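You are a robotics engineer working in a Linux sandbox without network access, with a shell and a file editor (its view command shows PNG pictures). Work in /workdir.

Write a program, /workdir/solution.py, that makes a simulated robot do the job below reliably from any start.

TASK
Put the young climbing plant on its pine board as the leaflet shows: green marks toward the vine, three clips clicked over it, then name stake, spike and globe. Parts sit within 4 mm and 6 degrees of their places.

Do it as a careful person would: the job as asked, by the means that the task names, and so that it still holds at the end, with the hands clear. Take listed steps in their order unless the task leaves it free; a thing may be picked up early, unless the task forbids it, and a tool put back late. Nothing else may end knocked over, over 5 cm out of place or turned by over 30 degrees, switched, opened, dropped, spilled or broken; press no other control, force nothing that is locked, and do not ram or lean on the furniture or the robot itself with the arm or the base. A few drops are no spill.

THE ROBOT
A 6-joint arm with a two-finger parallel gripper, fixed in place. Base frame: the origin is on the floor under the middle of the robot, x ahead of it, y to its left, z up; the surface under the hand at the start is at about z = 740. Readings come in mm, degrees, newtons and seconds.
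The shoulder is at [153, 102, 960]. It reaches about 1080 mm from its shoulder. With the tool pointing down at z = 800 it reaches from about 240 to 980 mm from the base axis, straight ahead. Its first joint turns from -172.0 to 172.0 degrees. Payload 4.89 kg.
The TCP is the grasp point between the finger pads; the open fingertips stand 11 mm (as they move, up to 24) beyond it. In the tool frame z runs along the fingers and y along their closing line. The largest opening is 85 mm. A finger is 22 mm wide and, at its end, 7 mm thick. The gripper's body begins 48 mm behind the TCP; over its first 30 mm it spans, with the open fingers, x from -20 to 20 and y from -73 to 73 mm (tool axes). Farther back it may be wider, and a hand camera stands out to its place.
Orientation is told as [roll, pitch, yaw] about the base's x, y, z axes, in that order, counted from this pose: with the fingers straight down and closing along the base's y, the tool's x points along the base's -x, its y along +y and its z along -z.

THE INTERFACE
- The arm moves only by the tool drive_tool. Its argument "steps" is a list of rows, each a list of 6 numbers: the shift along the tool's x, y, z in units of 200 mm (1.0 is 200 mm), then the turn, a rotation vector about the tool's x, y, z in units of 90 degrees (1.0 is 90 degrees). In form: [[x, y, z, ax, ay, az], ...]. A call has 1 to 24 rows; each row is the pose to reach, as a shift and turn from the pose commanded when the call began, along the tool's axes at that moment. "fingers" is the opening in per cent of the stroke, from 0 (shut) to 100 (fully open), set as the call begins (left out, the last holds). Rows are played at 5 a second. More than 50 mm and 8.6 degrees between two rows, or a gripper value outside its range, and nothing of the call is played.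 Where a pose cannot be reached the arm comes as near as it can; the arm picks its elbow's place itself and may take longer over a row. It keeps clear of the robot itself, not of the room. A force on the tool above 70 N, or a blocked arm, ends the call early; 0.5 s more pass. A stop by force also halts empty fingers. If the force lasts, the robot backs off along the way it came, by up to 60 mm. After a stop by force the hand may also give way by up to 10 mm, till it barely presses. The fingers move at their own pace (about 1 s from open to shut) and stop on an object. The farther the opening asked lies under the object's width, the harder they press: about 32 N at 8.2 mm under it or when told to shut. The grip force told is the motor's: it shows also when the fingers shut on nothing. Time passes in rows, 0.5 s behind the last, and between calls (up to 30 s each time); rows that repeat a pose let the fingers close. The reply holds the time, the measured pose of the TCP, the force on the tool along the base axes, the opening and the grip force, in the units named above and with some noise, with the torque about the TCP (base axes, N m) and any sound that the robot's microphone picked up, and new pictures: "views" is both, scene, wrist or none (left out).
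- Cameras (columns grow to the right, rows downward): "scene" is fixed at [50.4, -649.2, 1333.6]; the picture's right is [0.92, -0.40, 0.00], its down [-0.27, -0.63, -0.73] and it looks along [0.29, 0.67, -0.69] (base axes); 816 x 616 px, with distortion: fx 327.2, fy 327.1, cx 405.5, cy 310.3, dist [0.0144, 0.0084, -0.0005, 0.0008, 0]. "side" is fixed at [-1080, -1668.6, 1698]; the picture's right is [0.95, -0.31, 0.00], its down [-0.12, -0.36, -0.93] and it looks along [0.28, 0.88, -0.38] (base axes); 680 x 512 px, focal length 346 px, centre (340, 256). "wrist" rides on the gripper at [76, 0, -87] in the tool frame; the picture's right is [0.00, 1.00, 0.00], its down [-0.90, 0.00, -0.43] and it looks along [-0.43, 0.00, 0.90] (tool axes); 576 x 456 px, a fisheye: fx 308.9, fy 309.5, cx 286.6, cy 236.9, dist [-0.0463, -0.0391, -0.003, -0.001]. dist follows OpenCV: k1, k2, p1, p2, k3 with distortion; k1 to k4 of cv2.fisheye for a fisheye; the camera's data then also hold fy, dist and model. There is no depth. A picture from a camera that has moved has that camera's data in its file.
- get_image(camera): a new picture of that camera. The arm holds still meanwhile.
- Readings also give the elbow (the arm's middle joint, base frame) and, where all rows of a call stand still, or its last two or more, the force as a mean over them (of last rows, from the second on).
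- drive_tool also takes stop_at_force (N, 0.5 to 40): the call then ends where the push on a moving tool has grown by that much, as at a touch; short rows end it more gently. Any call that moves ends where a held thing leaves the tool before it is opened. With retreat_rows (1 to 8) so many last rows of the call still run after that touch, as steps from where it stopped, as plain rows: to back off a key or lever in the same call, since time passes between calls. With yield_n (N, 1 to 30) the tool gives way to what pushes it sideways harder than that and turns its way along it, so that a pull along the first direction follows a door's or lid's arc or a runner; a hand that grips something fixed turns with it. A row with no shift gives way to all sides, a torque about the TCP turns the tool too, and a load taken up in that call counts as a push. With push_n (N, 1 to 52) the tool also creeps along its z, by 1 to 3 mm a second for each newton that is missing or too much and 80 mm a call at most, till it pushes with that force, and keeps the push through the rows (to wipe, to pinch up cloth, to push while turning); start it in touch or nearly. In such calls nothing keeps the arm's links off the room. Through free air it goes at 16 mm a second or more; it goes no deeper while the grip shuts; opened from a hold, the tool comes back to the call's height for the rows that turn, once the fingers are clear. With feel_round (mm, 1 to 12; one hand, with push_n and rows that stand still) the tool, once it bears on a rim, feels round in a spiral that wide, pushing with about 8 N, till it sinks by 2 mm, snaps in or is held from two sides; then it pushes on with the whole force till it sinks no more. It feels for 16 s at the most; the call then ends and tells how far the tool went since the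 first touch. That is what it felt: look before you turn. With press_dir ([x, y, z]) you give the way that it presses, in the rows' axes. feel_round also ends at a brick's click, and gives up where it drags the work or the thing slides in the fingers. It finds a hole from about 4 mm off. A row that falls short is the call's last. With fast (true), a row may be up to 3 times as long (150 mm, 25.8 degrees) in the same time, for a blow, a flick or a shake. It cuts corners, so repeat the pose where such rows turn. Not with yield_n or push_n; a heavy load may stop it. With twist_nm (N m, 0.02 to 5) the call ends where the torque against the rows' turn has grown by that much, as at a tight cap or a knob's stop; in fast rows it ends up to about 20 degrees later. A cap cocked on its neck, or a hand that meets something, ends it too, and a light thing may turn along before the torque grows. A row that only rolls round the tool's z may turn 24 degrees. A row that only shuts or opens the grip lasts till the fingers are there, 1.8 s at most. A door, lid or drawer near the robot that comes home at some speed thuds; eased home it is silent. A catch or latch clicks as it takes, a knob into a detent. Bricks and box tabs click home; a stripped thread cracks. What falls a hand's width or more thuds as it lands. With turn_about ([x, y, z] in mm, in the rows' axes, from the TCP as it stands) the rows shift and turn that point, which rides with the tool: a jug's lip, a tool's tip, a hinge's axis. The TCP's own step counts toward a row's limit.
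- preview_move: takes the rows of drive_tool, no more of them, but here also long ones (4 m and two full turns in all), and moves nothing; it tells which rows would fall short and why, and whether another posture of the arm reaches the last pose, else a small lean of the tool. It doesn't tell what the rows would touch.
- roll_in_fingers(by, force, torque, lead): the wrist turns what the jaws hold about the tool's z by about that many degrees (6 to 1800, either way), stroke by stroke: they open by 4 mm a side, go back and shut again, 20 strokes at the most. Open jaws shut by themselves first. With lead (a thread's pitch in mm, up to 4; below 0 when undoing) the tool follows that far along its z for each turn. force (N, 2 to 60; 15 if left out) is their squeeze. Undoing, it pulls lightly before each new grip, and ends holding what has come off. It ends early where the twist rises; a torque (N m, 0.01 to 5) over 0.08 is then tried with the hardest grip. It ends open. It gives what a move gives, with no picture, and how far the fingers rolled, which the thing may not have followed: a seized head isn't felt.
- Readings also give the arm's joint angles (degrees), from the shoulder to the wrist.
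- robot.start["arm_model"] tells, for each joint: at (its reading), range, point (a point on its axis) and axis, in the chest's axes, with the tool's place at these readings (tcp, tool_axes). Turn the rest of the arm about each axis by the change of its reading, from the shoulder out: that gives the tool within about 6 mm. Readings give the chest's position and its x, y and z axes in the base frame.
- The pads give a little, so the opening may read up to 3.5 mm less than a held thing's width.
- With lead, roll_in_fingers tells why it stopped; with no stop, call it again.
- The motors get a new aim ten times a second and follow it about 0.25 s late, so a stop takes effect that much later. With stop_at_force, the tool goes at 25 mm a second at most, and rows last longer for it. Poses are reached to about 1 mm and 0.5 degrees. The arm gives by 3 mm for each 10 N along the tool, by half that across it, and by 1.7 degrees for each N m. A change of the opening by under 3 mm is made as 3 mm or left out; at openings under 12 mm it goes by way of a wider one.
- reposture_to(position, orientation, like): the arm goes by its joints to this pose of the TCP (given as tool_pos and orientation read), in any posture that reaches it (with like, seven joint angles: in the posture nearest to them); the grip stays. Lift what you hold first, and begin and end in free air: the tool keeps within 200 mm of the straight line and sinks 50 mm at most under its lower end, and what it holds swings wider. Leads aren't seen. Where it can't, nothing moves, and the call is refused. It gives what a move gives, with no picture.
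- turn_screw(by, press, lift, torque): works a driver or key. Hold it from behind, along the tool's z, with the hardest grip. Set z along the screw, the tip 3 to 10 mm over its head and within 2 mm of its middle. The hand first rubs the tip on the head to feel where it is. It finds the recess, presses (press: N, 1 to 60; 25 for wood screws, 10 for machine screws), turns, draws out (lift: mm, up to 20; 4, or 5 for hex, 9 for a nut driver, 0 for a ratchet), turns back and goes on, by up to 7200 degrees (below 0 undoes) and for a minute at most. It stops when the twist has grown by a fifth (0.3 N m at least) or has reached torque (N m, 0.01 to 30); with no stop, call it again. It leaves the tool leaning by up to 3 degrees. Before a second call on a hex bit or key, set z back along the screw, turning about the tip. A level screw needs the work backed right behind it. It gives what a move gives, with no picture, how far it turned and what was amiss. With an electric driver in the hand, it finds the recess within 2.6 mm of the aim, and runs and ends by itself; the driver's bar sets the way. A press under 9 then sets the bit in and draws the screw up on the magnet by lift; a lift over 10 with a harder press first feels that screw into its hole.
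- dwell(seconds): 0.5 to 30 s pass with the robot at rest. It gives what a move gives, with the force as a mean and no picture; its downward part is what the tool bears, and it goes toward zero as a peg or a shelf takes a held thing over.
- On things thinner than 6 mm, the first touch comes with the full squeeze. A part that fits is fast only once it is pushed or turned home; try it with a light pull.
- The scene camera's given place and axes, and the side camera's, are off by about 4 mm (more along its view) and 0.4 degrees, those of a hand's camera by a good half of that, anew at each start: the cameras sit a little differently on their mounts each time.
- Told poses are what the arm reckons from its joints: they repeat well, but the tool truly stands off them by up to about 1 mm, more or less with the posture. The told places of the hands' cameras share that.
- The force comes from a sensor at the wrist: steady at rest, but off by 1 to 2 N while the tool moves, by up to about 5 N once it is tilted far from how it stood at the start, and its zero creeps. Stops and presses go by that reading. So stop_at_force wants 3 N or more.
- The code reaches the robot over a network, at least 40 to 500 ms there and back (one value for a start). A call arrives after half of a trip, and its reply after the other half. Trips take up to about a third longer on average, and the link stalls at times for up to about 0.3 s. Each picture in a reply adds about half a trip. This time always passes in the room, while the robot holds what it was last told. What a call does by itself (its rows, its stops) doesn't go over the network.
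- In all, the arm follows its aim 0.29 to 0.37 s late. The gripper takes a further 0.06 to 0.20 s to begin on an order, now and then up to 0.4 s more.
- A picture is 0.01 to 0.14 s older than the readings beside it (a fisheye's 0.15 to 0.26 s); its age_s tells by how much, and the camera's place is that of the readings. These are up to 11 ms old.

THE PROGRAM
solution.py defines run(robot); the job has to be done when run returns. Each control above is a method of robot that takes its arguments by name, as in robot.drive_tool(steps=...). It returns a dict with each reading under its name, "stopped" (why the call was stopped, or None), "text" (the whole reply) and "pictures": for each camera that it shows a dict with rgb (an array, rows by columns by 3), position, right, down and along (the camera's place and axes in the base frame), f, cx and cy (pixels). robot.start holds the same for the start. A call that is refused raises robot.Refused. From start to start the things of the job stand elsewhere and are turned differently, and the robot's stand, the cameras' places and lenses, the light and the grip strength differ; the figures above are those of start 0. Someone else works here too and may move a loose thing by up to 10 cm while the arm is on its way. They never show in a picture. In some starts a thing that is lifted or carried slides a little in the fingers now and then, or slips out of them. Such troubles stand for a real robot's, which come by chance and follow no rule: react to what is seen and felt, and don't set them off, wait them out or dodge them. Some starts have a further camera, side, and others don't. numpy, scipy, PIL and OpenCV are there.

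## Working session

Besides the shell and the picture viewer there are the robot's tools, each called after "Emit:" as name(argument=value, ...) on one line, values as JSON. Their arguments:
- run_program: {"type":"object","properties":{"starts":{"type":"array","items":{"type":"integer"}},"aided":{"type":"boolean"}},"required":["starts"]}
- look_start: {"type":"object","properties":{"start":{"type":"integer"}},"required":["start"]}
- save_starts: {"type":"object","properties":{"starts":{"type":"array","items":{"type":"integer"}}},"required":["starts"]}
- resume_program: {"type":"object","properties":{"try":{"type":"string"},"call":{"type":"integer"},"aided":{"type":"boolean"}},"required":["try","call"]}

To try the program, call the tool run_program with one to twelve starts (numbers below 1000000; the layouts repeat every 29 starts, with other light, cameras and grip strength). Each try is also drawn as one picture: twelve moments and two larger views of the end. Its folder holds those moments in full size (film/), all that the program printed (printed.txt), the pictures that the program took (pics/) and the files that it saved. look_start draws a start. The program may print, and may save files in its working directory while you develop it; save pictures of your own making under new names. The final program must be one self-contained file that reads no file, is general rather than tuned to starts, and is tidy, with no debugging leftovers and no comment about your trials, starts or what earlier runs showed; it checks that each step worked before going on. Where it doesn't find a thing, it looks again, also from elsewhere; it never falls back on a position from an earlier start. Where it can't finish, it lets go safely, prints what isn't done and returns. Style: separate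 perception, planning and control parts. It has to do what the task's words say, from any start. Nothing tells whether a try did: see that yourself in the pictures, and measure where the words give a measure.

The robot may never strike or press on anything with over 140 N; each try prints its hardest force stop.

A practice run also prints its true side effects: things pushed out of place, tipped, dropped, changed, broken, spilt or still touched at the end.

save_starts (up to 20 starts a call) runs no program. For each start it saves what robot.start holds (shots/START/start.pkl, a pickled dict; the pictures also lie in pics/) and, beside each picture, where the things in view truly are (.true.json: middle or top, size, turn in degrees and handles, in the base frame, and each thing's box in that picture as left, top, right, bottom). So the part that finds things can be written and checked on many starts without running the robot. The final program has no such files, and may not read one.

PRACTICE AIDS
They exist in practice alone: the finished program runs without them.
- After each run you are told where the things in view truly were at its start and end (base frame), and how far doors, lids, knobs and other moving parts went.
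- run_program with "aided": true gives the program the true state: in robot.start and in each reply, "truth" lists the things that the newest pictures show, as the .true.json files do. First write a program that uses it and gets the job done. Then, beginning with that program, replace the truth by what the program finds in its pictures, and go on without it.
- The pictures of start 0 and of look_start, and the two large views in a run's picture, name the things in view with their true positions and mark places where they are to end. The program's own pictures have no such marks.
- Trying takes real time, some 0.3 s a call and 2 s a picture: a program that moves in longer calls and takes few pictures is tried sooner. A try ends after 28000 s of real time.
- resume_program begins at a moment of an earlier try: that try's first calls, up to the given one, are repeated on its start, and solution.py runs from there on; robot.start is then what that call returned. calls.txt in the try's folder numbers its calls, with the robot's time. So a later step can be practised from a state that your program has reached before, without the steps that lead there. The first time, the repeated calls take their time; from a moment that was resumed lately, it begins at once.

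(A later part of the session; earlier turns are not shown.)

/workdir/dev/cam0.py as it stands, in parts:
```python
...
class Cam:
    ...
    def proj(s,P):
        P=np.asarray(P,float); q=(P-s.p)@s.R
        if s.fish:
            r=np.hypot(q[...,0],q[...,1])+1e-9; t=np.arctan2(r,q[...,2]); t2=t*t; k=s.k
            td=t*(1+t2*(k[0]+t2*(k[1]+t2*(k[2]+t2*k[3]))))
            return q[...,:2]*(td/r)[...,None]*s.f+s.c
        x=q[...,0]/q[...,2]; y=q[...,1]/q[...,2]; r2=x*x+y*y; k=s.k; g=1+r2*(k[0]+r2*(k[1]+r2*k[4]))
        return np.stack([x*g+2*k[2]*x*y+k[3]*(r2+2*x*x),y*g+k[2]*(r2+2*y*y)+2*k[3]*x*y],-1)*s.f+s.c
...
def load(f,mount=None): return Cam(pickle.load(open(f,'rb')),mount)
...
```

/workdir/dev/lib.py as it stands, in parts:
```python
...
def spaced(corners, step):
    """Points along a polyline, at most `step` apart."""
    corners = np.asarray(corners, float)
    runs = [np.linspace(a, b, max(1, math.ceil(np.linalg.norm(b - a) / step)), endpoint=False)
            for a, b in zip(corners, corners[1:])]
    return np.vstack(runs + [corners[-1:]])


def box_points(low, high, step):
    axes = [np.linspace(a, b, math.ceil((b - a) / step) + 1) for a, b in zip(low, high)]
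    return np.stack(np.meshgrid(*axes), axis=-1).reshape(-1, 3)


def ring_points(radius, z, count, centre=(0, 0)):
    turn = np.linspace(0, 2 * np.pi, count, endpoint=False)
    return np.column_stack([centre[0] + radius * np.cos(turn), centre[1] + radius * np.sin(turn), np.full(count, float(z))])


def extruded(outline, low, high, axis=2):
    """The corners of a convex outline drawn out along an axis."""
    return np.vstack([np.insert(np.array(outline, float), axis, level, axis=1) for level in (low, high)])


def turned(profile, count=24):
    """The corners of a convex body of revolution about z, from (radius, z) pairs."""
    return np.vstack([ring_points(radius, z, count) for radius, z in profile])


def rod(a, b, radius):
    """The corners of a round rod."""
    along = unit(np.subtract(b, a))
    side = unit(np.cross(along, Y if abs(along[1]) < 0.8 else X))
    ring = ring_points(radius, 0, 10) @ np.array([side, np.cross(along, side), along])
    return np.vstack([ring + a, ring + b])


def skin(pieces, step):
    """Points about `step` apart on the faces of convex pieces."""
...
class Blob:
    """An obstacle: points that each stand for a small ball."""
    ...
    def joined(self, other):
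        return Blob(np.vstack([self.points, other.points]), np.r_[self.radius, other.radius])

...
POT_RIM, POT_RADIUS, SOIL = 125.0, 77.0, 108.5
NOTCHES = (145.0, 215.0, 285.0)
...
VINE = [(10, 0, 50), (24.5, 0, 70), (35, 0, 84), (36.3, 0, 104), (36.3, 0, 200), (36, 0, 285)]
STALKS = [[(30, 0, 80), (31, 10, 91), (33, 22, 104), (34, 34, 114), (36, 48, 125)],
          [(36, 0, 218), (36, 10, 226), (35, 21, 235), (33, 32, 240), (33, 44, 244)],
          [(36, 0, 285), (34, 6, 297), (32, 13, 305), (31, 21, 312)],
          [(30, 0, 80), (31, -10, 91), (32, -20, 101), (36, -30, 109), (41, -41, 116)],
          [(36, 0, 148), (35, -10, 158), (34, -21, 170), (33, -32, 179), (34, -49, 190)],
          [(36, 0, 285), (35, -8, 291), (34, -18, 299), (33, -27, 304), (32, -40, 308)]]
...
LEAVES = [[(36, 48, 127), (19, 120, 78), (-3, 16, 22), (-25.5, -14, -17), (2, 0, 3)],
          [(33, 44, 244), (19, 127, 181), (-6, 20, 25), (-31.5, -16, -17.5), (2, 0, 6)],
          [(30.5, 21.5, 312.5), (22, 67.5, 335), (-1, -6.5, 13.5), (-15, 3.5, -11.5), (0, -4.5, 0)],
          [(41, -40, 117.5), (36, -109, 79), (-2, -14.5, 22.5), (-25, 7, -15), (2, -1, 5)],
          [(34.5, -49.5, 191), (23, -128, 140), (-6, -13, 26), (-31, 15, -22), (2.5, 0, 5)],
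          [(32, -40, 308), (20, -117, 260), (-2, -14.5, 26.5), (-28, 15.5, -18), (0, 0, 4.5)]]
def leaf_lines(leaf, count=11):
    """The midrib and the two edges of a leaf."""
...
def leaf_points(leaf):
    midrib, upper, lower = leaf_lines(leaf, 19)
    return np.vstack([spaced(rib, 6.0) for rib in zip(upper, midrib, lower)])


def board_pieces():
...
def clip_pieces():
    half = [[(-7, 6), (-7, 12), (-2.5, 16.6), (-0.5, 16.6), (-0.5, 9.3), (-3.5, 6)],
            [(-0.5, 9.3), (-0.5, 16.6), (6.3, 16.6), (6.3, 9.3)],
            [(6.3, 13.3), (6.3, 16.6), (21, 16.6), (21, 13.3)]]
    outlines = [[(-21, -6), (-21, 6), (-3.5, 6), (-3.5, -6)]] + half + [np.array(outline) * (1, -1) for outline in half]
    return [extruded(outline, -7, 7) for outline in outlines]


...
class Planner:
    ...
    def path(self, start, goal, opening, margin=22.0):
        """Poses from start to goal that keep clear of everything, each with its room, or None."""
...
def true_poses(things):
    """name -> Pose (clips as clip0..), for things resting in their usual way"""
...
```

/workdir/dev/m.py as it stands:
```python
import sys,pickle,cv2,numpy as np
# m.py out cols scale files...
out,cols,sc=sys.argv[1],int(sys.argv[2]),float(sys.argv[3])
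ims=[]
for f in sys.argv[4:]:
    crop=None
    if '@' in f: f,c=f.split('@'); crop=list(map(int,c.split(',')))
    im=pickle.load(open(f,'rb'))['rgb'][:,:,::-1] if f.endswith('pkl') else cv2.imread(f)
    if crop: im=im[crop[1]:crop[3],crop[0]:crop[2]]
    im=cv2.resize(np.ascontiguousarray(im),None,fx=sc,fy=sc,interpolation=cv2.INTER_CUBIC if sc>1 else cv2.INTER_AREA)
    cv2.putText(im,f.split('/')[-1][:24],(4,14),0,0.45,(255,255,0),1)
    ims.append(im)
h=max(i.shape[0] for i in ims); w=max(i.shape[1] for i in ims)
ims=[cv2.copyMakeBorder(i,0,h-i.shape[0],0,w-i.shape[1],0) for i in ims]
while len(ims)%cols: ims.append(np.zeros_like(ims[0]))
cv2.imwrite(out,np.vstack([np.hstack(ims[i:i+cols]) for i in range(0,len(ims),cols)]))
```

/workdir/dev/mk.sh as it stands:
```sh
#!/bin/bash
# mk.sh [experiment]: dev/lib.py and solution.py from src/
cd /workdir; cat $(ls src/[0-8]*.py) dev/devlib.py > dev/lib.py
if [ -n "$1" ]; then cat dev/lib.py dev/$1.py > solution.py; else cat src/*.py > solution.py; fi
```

Emit:
run_program(starts=[13,28,17,14,9,21,18,5], aided=true)

```text
start 13: the program ran to its end; ended at 62 s after 36 calls; force stops 0; side effects: none; picture: runs/029_start13/film.png
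truly, at the start (base frame, mm): filled nursery pot middle [807.0, -131.0, 811.0], turned 140.0 degrees; notched pine board middle [510.0, -57.0, 767.0], turned 44.0 degrees; young climbing plant middle [587.0, 76.0, 918.0], turned -46.0 degrees; white name stake middle [914.0, -444.0, 797.0], turned -46.0 degrees; clay watering spike middle [875.0, -405.0, 788.0], turned -24.0 degrees; blue watering globe middle [1058.0, -270.0, 797.0], turned 97.0 degrees; green vine clip middle [766.0, 4.0, 756.0], turned 77.0 degrees; green vine clip middle [852.0, -302.0, 756.0], turned 123.0 degrees; green vine clip middle [790.0, -305.0, 756.0], turned -72.0 degrees
truly, at the end (base frame, mm): filled nursery pot middle [807.0, -131.0, 811.0], turned 140.0 degrees; notched pine board middle [510.0, -57.0, 767.0], turned 44.0 degrees; young climbing plant middle [587.0, 76.0, 918.0], turned -46.0 degrees; white name stake middle [914.0, -444.0, 797.0], turned -46.0 degrees; clay watering spike middle [875.0, -405.0, 788.0], turned -24.0 degrees; blue watering globe middle [1058.0, -270.0, 797.0], turned 97.0 degrees; green vine clip middle [766.0, 4.0, 756.0], turned 77.0 degrees; green vine clip middle [852.0, -302.0, 756.0], turned 123.0 degrees; green vine clip middle [790.0, -305.0, 756.0], turned -72.0 degrees; staking kit board middle [735.0, -130.0, 761.0], turned -46.0 degrees
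truly, parts that move: mailer front wall turns from 90 (shut) to 0 (open) degrees: 0 at the start, 0 to 0 on the way, 0 at the end; mailer left front ear turns from 90 (shut) to 0 (open) degrees: -0 at the start, -0 to -0 on the way, -0 at the end
['pot', 'board', 'plant', 'stake', 'spike', 'globe', 'clip0', 'clip1', 'clip2', 'mat']
no view s3

start 28: the program ran to its end; ended at 67 s after 38 calls; force stops 0; side effects: none; picture: runs/029_start28/film.png
truly, at the start (base frame, mm): filled nursery pot middle [595.0, 246.0, 811.0], turned 28.0 degrees; notched pine board middle [332.0, 262.0, 767.0], turned 45.0 degrees; young climbing plant middle [409.0, 395.0, 918.0], turned -45.0 degrees; white name stake middle [741.0, -122.0, 797.0], turned -45.0 degrees; clay watering spike middle [671.0, -4.0, 788.0], turned 36.0 degrees; blue watering globe middle [862.0, -11.0, 797.0], turned 81.0 degrees; green vine clip middle [794.0, -136.0, 756.0], turned -164.0 degrees; green vine clip middle [752.0, 120.0, 756.0], turned -105.0 degrees; green vine clip middle [624.0, 79.0, 756.0], turned 57.0 degrees
truly, at the end (base frame, mm): filled nursery pot middle [595.0, 246.0, 811.0], turned 28.0 degrees; notched pine board middle [332.0, 262.0, 767.0], turned 45.0 degrees; young climbing plant middle [409.0, 395.0, 918.0], turned -45.0 degrees; white name stake middle [741.0, -122.0, 797.0], turned -45.0 degrees; clay watering spike middle [671.0, -4.0, 788.0], turned 36.0 degrees; blue watering globe middle [862.0, -11.0, 797.0], turned 81.0 degrees; green vine clip middle [794.0, -136.0, 756.0], turned -164.0 degrees; green vine clip middle [752.0, 120.0, 756.0], turned -105.0 degrees; green vine clip middle [624.0, 79.0, 756.0], turned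 57.0 degrees; staking kit board middle [559.0, 191.0, 761.0], turned -45.0 degrees
['pot', 'board', 'plant', 'stake', 'spike', 'globe', 'clip0', 'clip1', 'clip2', 'mat']

start 17: the program ran to its end; ended at 77 s after 38 calls; force stops 0; side effects: none; picture: runs/029_start17/film.png
truly, at the start (base frame, mm): filled nursery pot middle [456.0, 501.0, 811.0], turned -43.0 degrees; notched pine board middle [197.0, 533.0, 767.0], turned 47.0 degrees; young climbing plant middle [270.0, 668.0, 918.0], turned -43.0 degrees; white name stake middle [617.0, 161.0, 797.0], turned -43.0 degrees; clay watering spike middle [590.0, 411.0, 788.0], turned 123.0 degrees; blue watering globe middle [723.0, 190.0, 797.0], turned 47.0 degrees; green vine clip middle [267.0, 539.0, 756.0], turned -121.0 degrees; green vine clip middle [308.0, 532.0, 756.0], turned 44.0 degrees; green vine clip middle [594.0, 76.0, 753.0], turned 138.0 degrees; staking kit board middle [425.0, 468.0, 761.0], turned -43.0 degrees
truly, at the end (base frame, mm): filled nursery pot middle [456.0, 501.0, 811.0], turned -43.0 degrees; notched pine board middle [197.0, 533.0, 767.0], turned 47.0 degrees; young climbing plant middle [270.0, 668.0, 918.0], turned -43.0 degrees; white name stake middle [617.0, 161.0, 797.0], turned -43.0 degrees; clay watering spike middle [590.0, 411.0, 788.0], turned 123.0 degrees; blue watering globe middle [723.0, 190.0, 797.0], turned 47.0 degrees; green vine clip middle [267.0, 539.0, 756.0], turned -121.0 degrees; green vine clip middle [308.0, 532.0, 756.0], turned 44.0 degrees; green vine clip middle [594.0, 76.0, 753.0], turned 138.0 degrees; staking kit board middle [425.0, 468.0, 761.0], turned -43.0 degrees
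['pot', 'board', 'plant', 'stake', 'spike', 'globe', 'clip0', 'clip1', 'clip2', 'mat']

start 14: the program ran to its end; ended at 60 s after 38 calls; force stops 0; side effects: none; picture: runs/029_start14/film.png
truly, at the start (base frame, mm): filled nursery pot middle [575.0, -260.0, 811.0], turned -90.0 degrees; notched pine board middle [420.0, -50.0, 767.0], turned 0.0 degrees; young climbing plant middle [568.0, -10.0, 918.0], turned -90.0 degrees; white name stake middle [438.0, -610.0, 797.0], turned -90.0 degrees; clay watering spike middle [450.0, -717.0, 754.0], turned -176.0 degrees; blue watering globe middle [569.0, -598.0, 797.0], turned 139.0 degrees; green vine clip middle [478.0, -409.0, 756.0], turned -13.0 degrees; green vine clip middle [513.0, -499.0, 756.0], turned 96.0 degrees; green vine clip middle [396.0, -441.0, 756.0], turned 164.0 degrees; staking kit board middle [530.0, -260.0, 761.0], turned -90.0 degrees
truly, at the end (base frame, mm): filled nursery pot middle [575.0, -260.0, 811.0], turned -90.0 degrees; notched pine board middle [420.0, -50.0, 767.0], turned 0.0 degrees; young climbing plant middle [568.0, -10.0, 918.0], turned -90.0 degrees; white name stake middle [438.0, -610.0, 797.0], turned -90.0 degrees; clay watering spike middle [450.0, -717.0, 754.0], turned -176.0 degrees; blue watering globe middle [569.0, -598.0, 797.0], turned 139.0 degrees; green vine clip middle [478.0, -409.0, 756.0], turned -13.0 degrees; green vine clip middle [513.0, -499.0, 756.0], turned 96.0 degrees; green vine clip middle [396.0, -441.0, 756.0], turned 164.0 degrees; staking kit board middle [530.0, -260.0, 761.0], turned -90.0 degrees
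['pot', 'board', 'plant', 'stake', 'spike', 'globe', 'clip0', 'clip1', 'clip2', 'mat']

start 9: the program ran to its end; ended at 73 s after 38 calls; force stops 0; side effects: none; picture: runs/029_start9/film.png
truly, at the start (base frame, mm): filled nursery pot middle [754.0, 244.0, 811.0], turned 166.0 degrees; notched pine board middle [581.0, 494.0, 767.0], turned 0.0 degrees; young climbing plant middle [729.0, 535.0, 918.0], turned -90.0 degrees; white name stake middle [603.0, -66.0, 797.0], turned -90.0 degrees; clay watering spike middle [537.0, 235.0, 788.0], turned 13.0 degrees; blue watering globe middle [730.0, -80.0, 797.0], turned 98.0 degrees; green vine clip middle [624.0, 425.0, 756.0], turned -48.0 degrees; green vine clip middle [534.0, 362.0, 756.0], turned 156.0 degrees; green vine clip middle [579.0, -136.0, 756.0], turned -165.0 degrees; staking kit board middle [693.0, 284.0, 761.0], turned -90.0 degrees
truly, at the end (base frame, mm): filled nursery pot middle [754.0, 244.0, 811.0], turned 166.0 degrees; notched pine board middle [581.0, 494.0, 767.0], turned 0.0 degrees; young climbing plant middle [729.0, 535.0, 918.0], turned -90.0 degrees; white name stake middle [603.0, -66.0, 797.0], turned -90.0 degrees; clay watering spike middle [537.0, 235.0, 788.0], turned 13.0 degrees; blue watering globe middle [730.0, -80.0, 797.0], turned 98.0 degrees; green vine clip middle [624.0, 425.0, 756.0], turned -48.0 degrees; green vine clip middle [534.0, 362.0, 756.0], turned 156.0 degrees; green vine clip middle [579.0, -136.0, 756.0], turned -165.0 degrees; staking kit board middle [693.0, 284.0, 761.0], turned -90.0 degrees
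['pot', 'board', 'plant', 'stake', 'spike', 'globe', 'clip0', 'clip1', 'clip2', 'mat']

start 21: the program ran to its end; ended at 60 s after 33 calls; force stops 0; side effects: none; picture: runs/029_start21/film.png
truly, at the start (base frame, mm): filled nursery pot middle [828.0, -85.0, 811.0], turned -45.0 degrees; notched pine board middle [570.0, -45.0, 767.0], turned 45.0 degrees; young climbing plant middle [647.0, 88.0, 918.0], turned -45.0 degrees; white name stake middle [977.0, -430.0, 797.0], turned -45.0 degrees; clay watering spike middle [919.0, -228.0, 788.0], turned 32.0 degrees; blue watering globe middle [1004.0, -341.0, 797.0], turned 119.0 degrees; green vine clip middle [956.0, -123.0, 756.0], turned -144.0 degrees; green vine clip middle [932.0, -457.0, 756.0], turned -17.0 degrees; green vine clip middle [845.0, -243.0, 756.0], turned 144.0 degrees; staking kit board middle [796.0, -117.0, 761.0], turned -45.0 degrees
truly, at the end (base frame, mm): filled nursery pot middle [828.0, -85.0, 811.0], turned -45.0 degrees; notched pine board middle [570.0, -45.0, 767.0], turned 45.0 degrees; young climbing plant middle [647.0, 88.0, 918.0], turned -45.0 degrees; white name stake middle [977.0, -430.0, 797.0], turned -45.0 degrees; clay watering spike middle [919.0, -228.0, 788.0], turned 32.0 degrees; blue watering globe middle [1004.0, -341.0, 797.0], turned 119.0 degrees; green vine clip middle [956.0, -123.0, 756.0], turned -144.0 degrees; green vine clip middle [932.0, -457.0, 756.0], turned -17.0 degrees; green vine clip middle [845.0, -243.0, 756.0], turned 144.0 degrees; staking kit board middle [796.0, -117.0, 761.0], turned -45.0 degrees
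['pot', 'board', 'plant', 'stake', 'spike', 'globe', 'clip0', 'clip1', 'clip2', 'mat']
no view s3
no view pot0
no view pot4

start 18: the program ran to its end; ended at 71 s after 36 calls; force stops 0; side effects: none; picture: runs/029_start18/film.png
truly, at the start (base frame, mm): filled nursery pot middle [510.0, -614.0, 811.0], turned 9.0 degrees; notched pine board middle [320.0, -350.0, 767.0], turned 0.0 degrees; young climbing plant middle [468.0, -310.0, 918.0], turned -90.0 degrees; white name stake middle [338.0, -910.0, 797.0], turned -90.0 degrees; clay watering spike middle [430.0, -761.0, 788.0], turned -34.0 degrees; blue watering globe middle [534.0, -828.0, 797.0], turned -37.0 degrees; green vine clip middle [385.0, -438.0, 756.0], turned -89.0 degrees; green vine clip middle [278.0, -685.0, 756.0], turned 112.0 degrees; green vine clip middle [377.0, -708.0, 756.0], turned 142.0 degrees
truly, at the end (base frame, mm): filled nursery pot middle [510.0, -614.0, 811.0], turned 9.0 degrees; notched pine board middle [320.0, -350.0, 767.0], turned 0.0 degrees; young climbing plant middle [468.0, -310.0, 918.0], turned -90.0 degrees; white name stake middle [338.0, -910.0, 797.0], turned -90.0 degrees; clay watering spike middle [430.0, -761.0, 788.0], turned -34.0 degrees; blue watering globe middle [534.0, -828.0, 797.0], turned -37.0 degrees; green vine clip middle [385.0, -438.0, 756.0], turned -89.0 degrees; green vine clip middle [278.0, -685.0, 756.0], turned 112.0 degrees; green vine clip middle [377.0, -708.0, 756.0], turned 142.0 degrees; staking kit board middle [430.0, -560.0, 761.0], turned -90.0 degrees
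['pot', 'board', 'plant', 'stake', 'spike', 'globe', 'clip0', 'clip1', 'clip2', 'mat']
no view s3

start 5: the program ran to its end; ended at 75 s after 37 calls; force stops 0; side effects: none; picture: runs/029_start5/film.png
truly, at the start (base frame, mm): filled nursery pot middle [697.0, -25.0, 811.0], turned -45.0 degrees; notched pine board middle [438.0, 14.0, 767.0], turned 45.0 degrees; young climbing plant middle [515.0, 147.0, 918.0], turned -45.0 degrees; white name stake middle [847.0, -369.0, 797.0], turned -45.0 degrees; clay watering spike middle [799.0, -98.0, 788.0], turned 156.0 degrees; blue watering globe middle [977.0, -310.0, 797.0], turned 99.0 degrees; green vine clip middle [698.0, -287.0, 756.0], turned -72.0 degrees; green vine clip middle [532.0, 8.0, 756.0], turned -76.0 degrees; green vine clip middle [724.0, -360.0, 752.0], turned 45.0 degrees
truly, at the end (base frame, mm): filled nursery pot middle [697.0, -25.0, 811.0], turned -45.0 degrees; notched pine board middle [438.0, 14.0, 767.0], turned 45.0 degrees; young climbing plant middle [515.0, 147.0, 918.0], turned -45.0 degrees; white name stake middle [847.0, -369.0, 797.0], turned -45.0 degrees; clay watering spike middle [799.0, -98.0, 788.0], turned 156.0 degrees; blue watering globe middle [977.0, -310.0, 797.0], turned 99.0 degrees; green vine clip middle [698.0, -287.0, 756.0], turned -72.0 degrees; green vine clip middle [532.0, 8.0, 756.0], turned -76.0 degrees; green vine clip middle [724.0, -360.0, 752.0], turned 45.0 degrees; staking kit board middle [665.0, -57.0, 761.0], turned -45.0 degrees
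['pot', 'board', 'plant', 'stake', 'spike', 'globe', 'clip0', 'clip1', 'clip2', 'mat']
no view pot4
```

```bash
cd /workdir && python3 dev/m.py v/a.png 5 0.66 $(ls runs/029_start13/*.pkl | head -17) runs/029_start17/{s0,s1,clip0}.pkl
```

```text
(no output)
```

View /workdir/v/a.png

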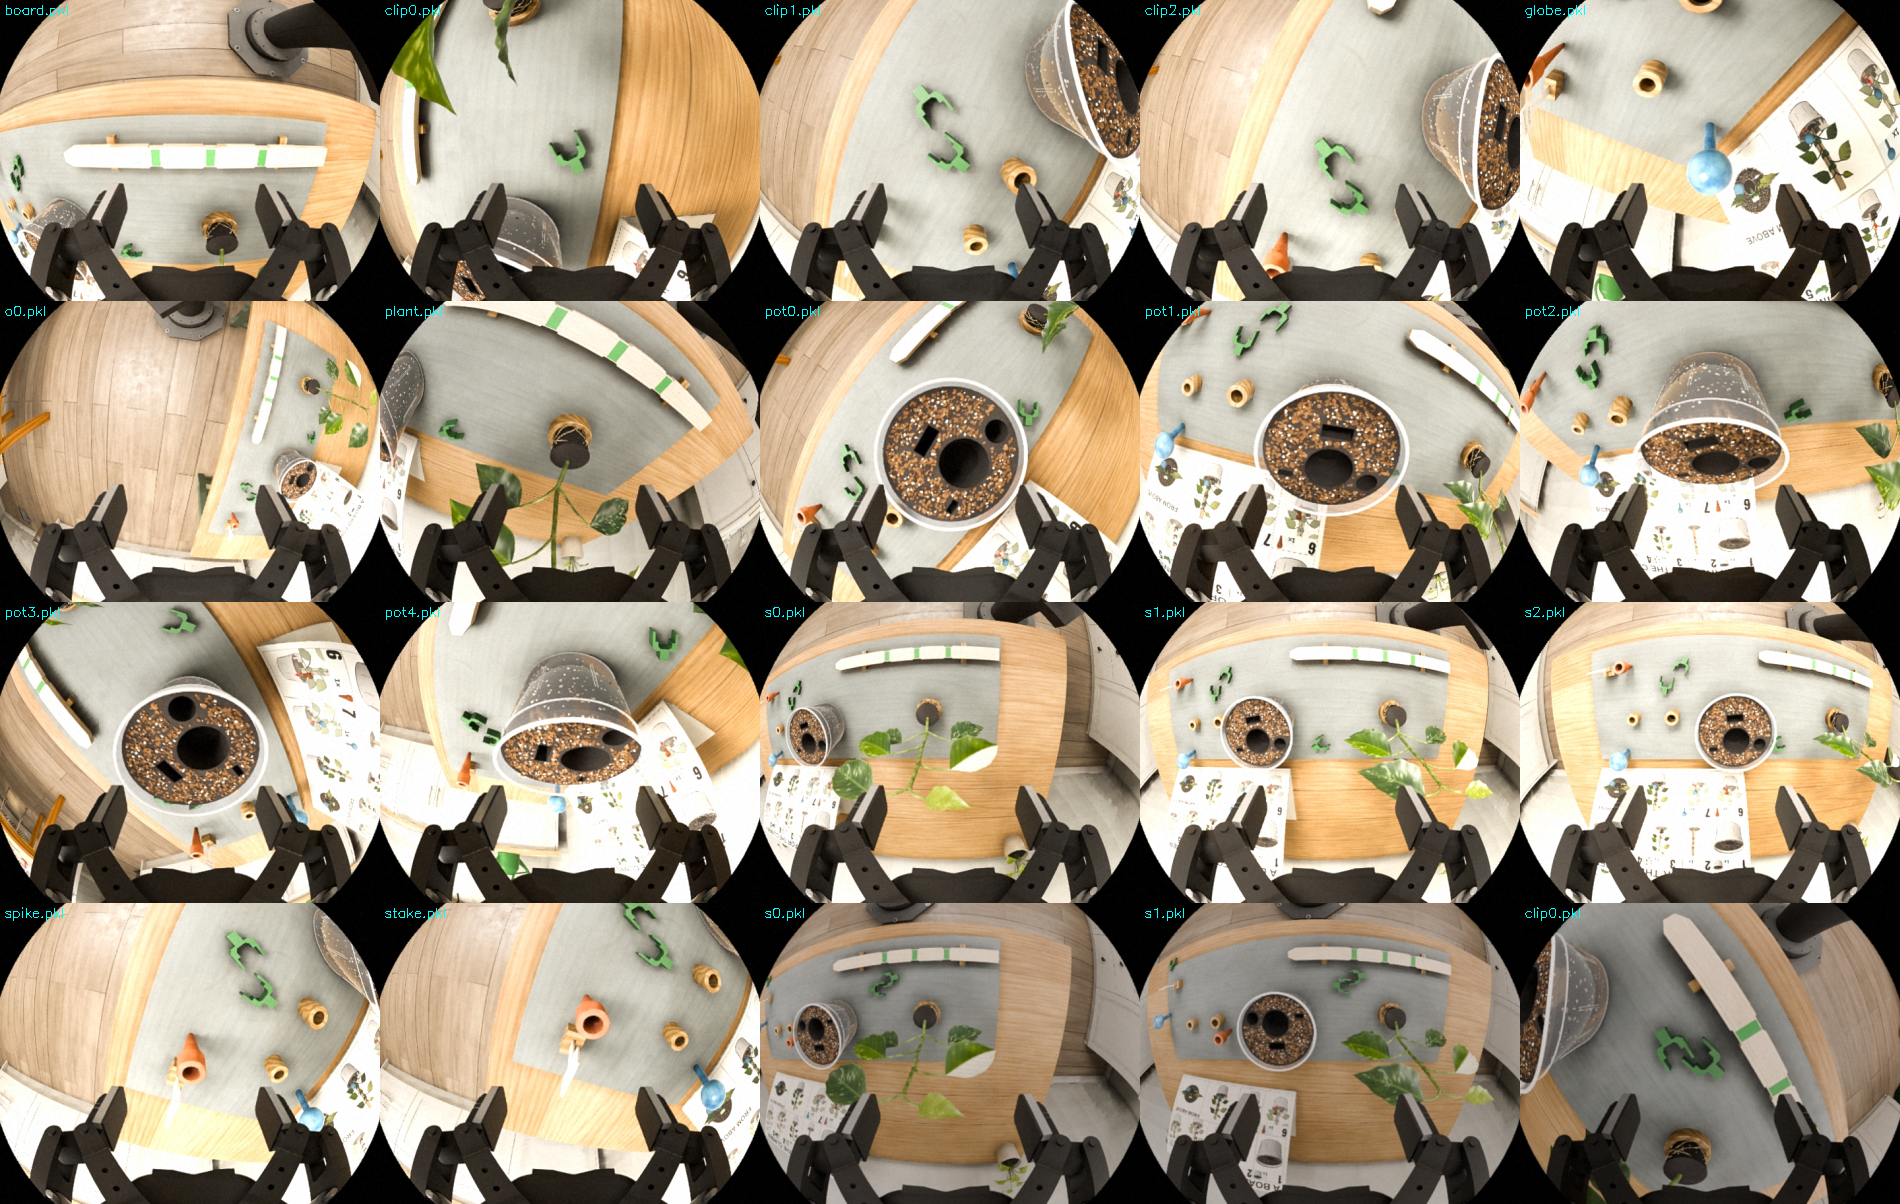

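```bash
cd /workdir && python3 - <<'EOF'
s=open('src/20_parts.py').read()
head=s[:s.index('PLUG = ')]
tail='''def leaf_pieces(leaf):
    midrib, upper, lower = leaf_lines(leaf, 7)
    return [np.vstack([midrib, edge, midrib + (0.3, 0, 0.3)]) for edge in (upper, lower)]


def patch(x, y, half_x, half_y, z):
    """A flat rectangle, such as the mouth of a slot."""
    return extruded([(x + u * half_x, y + v * half_y) for u in (-1, 1) for v in (-1, 1)], z, z + 0.05)


def disc(x, y, radius, z):
    return turned([(radius, z), (radius, z + 0.05)], 32) + (x, y, 0)


def coloured(colour, pieces):
    return [(colour, piece) for piece in pieces]


PLUG = turned([(22.5, 0), (25.5, 50)])
BALL = turned([(24 * math.sin(a), 72 - 24 * math.cos(a)) for a in np.radians(np.arange(7.5, 180, 15))])
MARKS = [extruded([(u * 12, notch + v * 5.75) for u in (-1, 1) for v in (-1, 1)], -6.05, -6, 0)
         for notch in NOTCHES]
HOLES = [patch(30, 0, 6.75, 15.75, SOIL), disc(-16, 0, 26.3, SOIL),
         patch(-30, 47, 3.75, 7.75, SOIL), disc(-29, -47, 12.7, SOIL)]
PIECES = {
    "pot": coloured("hole", HOLES) + [("soil", turned([(70.3, SOIL - 1), (70.5, SOIL)], 64)),
                                      ("rim", turned([(76, POT_RIM - 2.5), (77, POT_RIM - 1.2), (76, POT_RIM)], 64))],
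    "board": coloured("pale", board_pieces()) + coloured("green", MARKS),
    "plant": ([("dark", PLUG)] + coloured("green", [rod(a, b, 2.8) for a, b in zip(VINE, VINE[1:])])
              + coloured("leaf", [piece for leaf in LEAVES for piece in leaf_pieces(leaf)])),
    "clip": coloured("green", clip_pieces()),
    "stake": coloured("pale", [extruded([(-2, 0), (2, 0), (6, 5), (6, 60), (-6, 60), (-6, 5)], -1, 1, 0),
                               extruded([(-23, 60), (23, 60), (23, 88), (-23, 88)], -1, 1, 0)]),
    "spike": coloured("clay", [turned([(4, 0), (11.2, 54)]), turned([(14.8, 54), (14.8, 78)])]),
    "globe": coloured("blue", [turned([(4.5, 0), (6.3, 3), (6.5, 50)]), BALL]),
}

BLOBS = {name: Blob(skin([piece for _, piece in PIECES[name]], 4.5), 0.5) for name in ("clip", "stake", "spike", "globe")}
BLOBS["board"] = Blob(skin(board_pieces(), 7.0), 1.0)
BLOBS["pot"] = (Blob(skin([turned([(60, 0), (72, SOIL)])], 11.0), 1.0)
                .joined(Blob(turned([(74, POT_RIM - 9), (75, POT_RIM - 2)], 80), 2.0)))
BLOBS["plant"] = (Blob(skin([PLUG], 7.0), 0.5).joined(Blob(spaced(VINE, 4.0), 3.2))
                  .joined(Blob(np.vstack([spaced(stalk, 4.0) for stalk in STALKS]), 2.0))
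                  .joined(Blob(np.vstack([leaf_points(leaf) for leaf in LEAVES]), 0.0)))
'''
open('src/20_parts.py','w').write(head+tail)
EOF
dev/mk.sh; cat > dev/col.py <<'EOF'
import sys,glob; sys.path.insert(0,'dev')
from lib import *
from cam0 import Cam
import collections
for D in sorted(glob.glob('runs/029_*')):
    W={}
    ds=[(f,pickle.load(open(f,'rb'))) for f in sorted(glob.glob(D+'/*.pkl'))]
    n=int(D.split('start')[1]); import json
    W=true_poses(json.load(open(f'shots/{n}/pics/000_scene.true.json'))['things'])
    M=W['mat']; S=collections.defaultdict(list); whites=[]
    pts={'mat':M(box_points((-140,-400,0),(140,400,0.01),40)),
      'wood':M(np.vstack([spaced([(-180,-400,-9),(-180,400,-9)],20),spaced([(-150,450,-9),(150,450,-9)],20),spaced([(-150,-450,-9),(150,-450,-9)],20)])),
      'holder':M(np.vstack([ring_points(12,25,8,(45,-180)),ring_points(12,25,8,(45,-260))])),
      'board':W['board']([(-6,0,z) for z in (30,60,90,110,180,250,320,350,380)]),'mark':W['board']([(-6,y,z) for z in NOTCHES for y in (-5,0,5)]),
      'clip':np.vstack([W[f'clip{k}']([(-15,0,3),(-10,0,3),(-6,0,3),(2,13,3),(2,-13,3)]) for k in range(3)]),
      'globe':W['globe']([(0,0,72),(8,0,72),(0,8,72),(-8,0,72),(0,0,25)]),'spike':W['spike']([(0,0,30),(0,0,45),(11,0,66),(-11,0,66),(0,11,66)]),
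      'stake':W['stake']([(0,y,z) for y in (-15,0,15) for z in (66,74,82)]),'plug':W['plant']([(0,0,50),(-10,0,50),(0,10,50),(0,-10,50)]),
      'vine':W['plant'](spaced(VINE[1:],30)),'leaf':W['plant']([leaf_lines(l)[0][k] for l in LEAVES for k in (3,5)]),
      'hole':W['pot']([(30,0,SOIL),(-16,0,SOIL),(-29,-47,SOIL),(30,8,SOIL)]),'soil':W['pot'](ring_points(55,SOIL,30)[[0,1,2,3,4,5,6,7,23,24,25,26,27,28]])}
    for f,d in ds:
        c=Cam(d); tone=np.log(cv2.GaussianBlur(c.rgb.astype(np.float32),(0,0),0.7)+14)
        def at(P):
            uv=c.proj(P); ok=(np.hypot(*(uv-c.c).T)<255)&(uv[:,1]<275)&(uv[:,1]>2)&(((P-c.p)@c.R)[:,2]>0); uv=uv[ok].round().astype(int); return tone[uv[:,1],uv[:,0]]
        m=at(pts['mat'])
        if len(m)<30: continue
        w=np.median(m,axis=0); whites.append(np.r_[w.mean(),w[0]-w[2],w[1]-(w[0]+w[2])/2,np.median(tone[40:280,100:476])])
        for k,P in pts.items():
            t=at(P)-w; S[k].append(np.c_[t.mean(1),t[:,0]-t[:,2],t[:,1]-(t[:,0]+t[:,2])/2,t[:,0]-t[:,1]])
    whites=np.array(whites); print(D,'white',whites.min(0).round(2),whites.max(0).round(2))
    if n in (13,17,28):
      for k in pts:
        v=np.vstack(S[k]); print('  %-7s'%k,' | '.join('%s %5.2f %5.2f %5.2f'%(nm,*np.percentile(v[:,i],[15,50,85])) for i,nm in enumerate(('Y','warm','green','r-g'))))
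EOF
python3 dev/col.py
```

```text
runs/029_start13 white [ 5.19  0.07 -0.    5.19] [5.47 0.12 0.05 5.47]
  mat     Y -0.46 -0.00  0.11 | warm -0.03 -0.00  0.17 | green -0.02 -0.00  0.02 | r-g -0.02 -0.00  0.07
  wood    Y -0.01  0.06  0.15 | warm  0.12  0.24  0.34 | green  0.01  0.04  0.06 | r-g  0.01  0.08  0.16
  holder  Y -0.62 -0.27 -0.01 | warm  0.01  0.35  0.64 | green -0.00  0.02  0.08 | r-g  0.00  0.14  0.27
  board   Y  0.15  0.23  0.32 | warm -0.09 -0.07 -0.04 | green -0.03 -0.02 -0.01 | r-g -0.02 -0.02 -0.01
  mark    Y -0.14 -0.08 -0.04 | warm -0.00  0.01  0.03 | green  0.27  0.33  0.40 | r-g -0.40 -0.33 -0.26
  clip    Y -0.44 -0.21 -0.09 | warm -0.00  0.03  0.07 | green  0.19  0.31  0.38 | r-g -0.35 -0.29 -0.18
  globe   Y -0.40  0.06  0.20 | warm -0.69 -0.33 -0.21 | green  0.02  0.05  0.08 | r-g -0.42 -0.22 -0.13
  spike   Y -0.62 -0.23 -0.03 | warm  0.31  0.74  1.19 | green -0.03 -0.00  0.03 | r-g  0.16  0.39  0.57
  stake   Y  0.10  0.12  0.29 | warm -0.10 -0.05 -0.03 | green -0.03 -0.01 -0.00 | r-g -0.02 -0.01 -0.01
  plug    Y -0.93 -0.85 -0.75 | warm  0.14  0.15  0.16 | green -0.05 -0.03 -0.02 | r-g  0.10  0.10  0.12
  vine    Y -0.44 -0.29 -0.16 | warm  0.21  0.48  0.59 | green  0.11  0.22  0.36 | r-g -0.08 -0.03  0.09
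  leaf    Y -0.92 -0.67 -0.12 | warm  0.11  0.37  1.63 | green  0.06  0.33  0.98 | r-g -0.21 -0.16 -0.02
  hole    Y -2.43 -1.61 -1.33 | warm  0.09  0.13  0.19 | green -0.06 -0.03 -0.01 | r-g  0.05  0.09  0.15
  soil    Y -0.75 -0.43 -0.18 | warm  0.23  0.45  0.60 | green -0.02 -0.00  0.02 | r-g  0.14  0.23  0.29
runs/029_start14 white [ 5.02  0.01 -0.    5.02] [5.24 0.14 0.04 5.26]
runs/029_start17 white [ 4.83  0.04 -0.    4.82] [5.09 0.14 0.04 5.11]
  mat     Y -0.40 -0.00  0.12 | warm -0.02 -0.00  0.13 | green -0.02 -0.00  0.01 | r-g -0.01 -0.00  0.07
  wood    Y  0.02  0.10  0.18 | warm  0.29  0.36  0.42 | green -0.01  0.00  0.02 | r-g  0.15  0.18  0.20
  holder  Y -0.47 -0.15  0.00 | warm -0.02  0.04  0.56 | green -0.00  0.01  0.05 | r-g -0.01  0.02  0.22
  board   Y  0.31  0.36  0.44 | warm  0.05  0.07  0.10 | green -0.03 -0.02 -0.01 | r-g  0.04  0.05  0.07
  mark    Y -0.13 -0.04  0.04 | warm -0.00  0.02  0.04 | green  0.24  0.34  0.43 | r-g -0.43 -0.33 -0.22
  clip    Y -0.72 -0.27 -0.14 | warm  0.00  0.02  0.05 | green  0.21  0.28  0.39 | r-g -0.37 -0.26 -0.19
  globe   Y -0.16  0.18  0.23 | warm -0.46 -0.31 -0.24 | green  0.01  0.02  0.06 | r-g -0.28 -0.17 -0.13
  spike   Y -0.77 -0.44 -0.10 | warm  0.65  0.96  1.18 | green -0.08 -0.05 -0.00 | r-g  0.38  0.53  0.60
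  stake   Y  0.19  0.28  0.32 | warm  0.00  0.03  0.06 | green -0.02 -0.01 -0.01 | r-g  0.01  0.03  0.05
  plug    Y -0.86 -0.83 -0.74 | warm  0.09  0.11  0.12 | green -0.04 -0.03 -0.02 | r-g  0.08  0.09  0.10
  vine    Y -0.41 -0.24 -0.12 | warm  0.17  0.30  0.53 | green  0.12  0.21  0.32 | r-g -0.07 -0.04  0.01
  leaf    Y -0.91 -0.56 -0.21 | warm  0.18  0.28  1.14 | green  0.17  0.30  0.75 | r-g -0.20 -0.16 -0.06
  hole    Y -2.13 -1.97 -1.40 | warm -0.03  0.07  0.20 | green -0.06 -0.03 -0.00 | r-g  0.02  0.07  0.14
  soil    Y -0.76 -0.50 -0.25 | warm  0.26  0.44  0.56 | green -0.03 -0.01  0.01 | r-g  0.15  0.23  0.28
runs/029_start18 white [ 4.96  0.04 -0.02  4.84] [5.17 0.1  0.03 5.16]
runs/029_start21 white [4.99 0.   0.01 4.86] [5.27 0.09 0.06 5.21]
runs/029_start28 white [ 5.17  0.17 -0.03  5.15] [5.36 0.23 0.   5.36]
  mat     Y -0.33 -0.00  0.08 | warm -0.03 -0.00  0.16 | green -0.01 -0.00  0.01 | r-g -0.02 -0.00  0.06
  wood    Y  0.01  0.07  0.11 | warm  0.15  0.21  0.31 | green -0.01 -0.00  0.01 | r-g  0.08  0.11  0.15
  holder  Y -0.47 -0.06  0.02 | warm -0.01  0.12  0.58 | green -0.01  0.00  0.06 | r-g -0.00  0.05  0.23
  board   Y  0.20  0.23  0.26 | warm -0.08 -0.04  0.01 | green  0.01  0.02  0.04 | r-g -0.08 -0.04 -0.01
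  mark    Y -0.07 -0.03 -0.01 | warm -0.01  0.02  0.04 | green  0.22  0.24  0.30 | r-g -0.28 -0.24 -0.21
  clip    Y -0.28 -0.15 -0.06 | warm -0.02  0.01  0.03 | green  0.15  0.21  0.26 | r-g -0.25 -0.21 -0.14
  globe   Y  0.02  0.07  0.13 | warm -0.30 -0.24 -0.18 | green  0.00  0.01  0.02 | r-g -0.16 -0.12 -0.10
  spike   Y -0.65 -0.34  0.05 | warm  0.25  0.72  1.02 | green -0.07 -0.05 -0.01 | r-g  0.17  0.43  0.56
  stake   Y -0.03  0.07  0.16 | warm -0.01  0.04  0.09 | green -0.01 -0.00  0.00 | r-g -0.00  0.02  0.04
  plug    Y -0.87 -0.75 -0.67 | warm  0.13  0.15  0.16 | green -0.04 -0.03 -0.01 | r-g  0.09  0.10  0.12
  vine    Y -0.58 -0.38 -0.26 | warm  0.23  0.40  0.61 | green  0.15  0.23  0.33 | r-g -0.08 -0.03  0.02
  leaf    Y -0.74 -0.55 -0.03 | warm  0.07  0.26  0.87 | green  0.04  0.26  0.61 | r-g -0.18 -0.13 -0.02
  hole    Y -2.21 -1.75 -1.41 | warm  0.07  0.10  0.18 | green -0.05 -0.04 -0.03 | r-g  0.07  0.09  0.15
  soil    Y -0.66 -0.37 -0.17 | warm  0.22  0.41  0.53 | green -0.02 -0.01  0.01 | r-g  0.12  0.21  0.26
runs/029_start5 white [ 4.92  0.01 -0.02  4.9 ] [5.15 0.18 0.06 5.21]
runs/029_start9 white [4.96 0.03 0.   4.89] [5.2  0.07 0.02 5.19]
```

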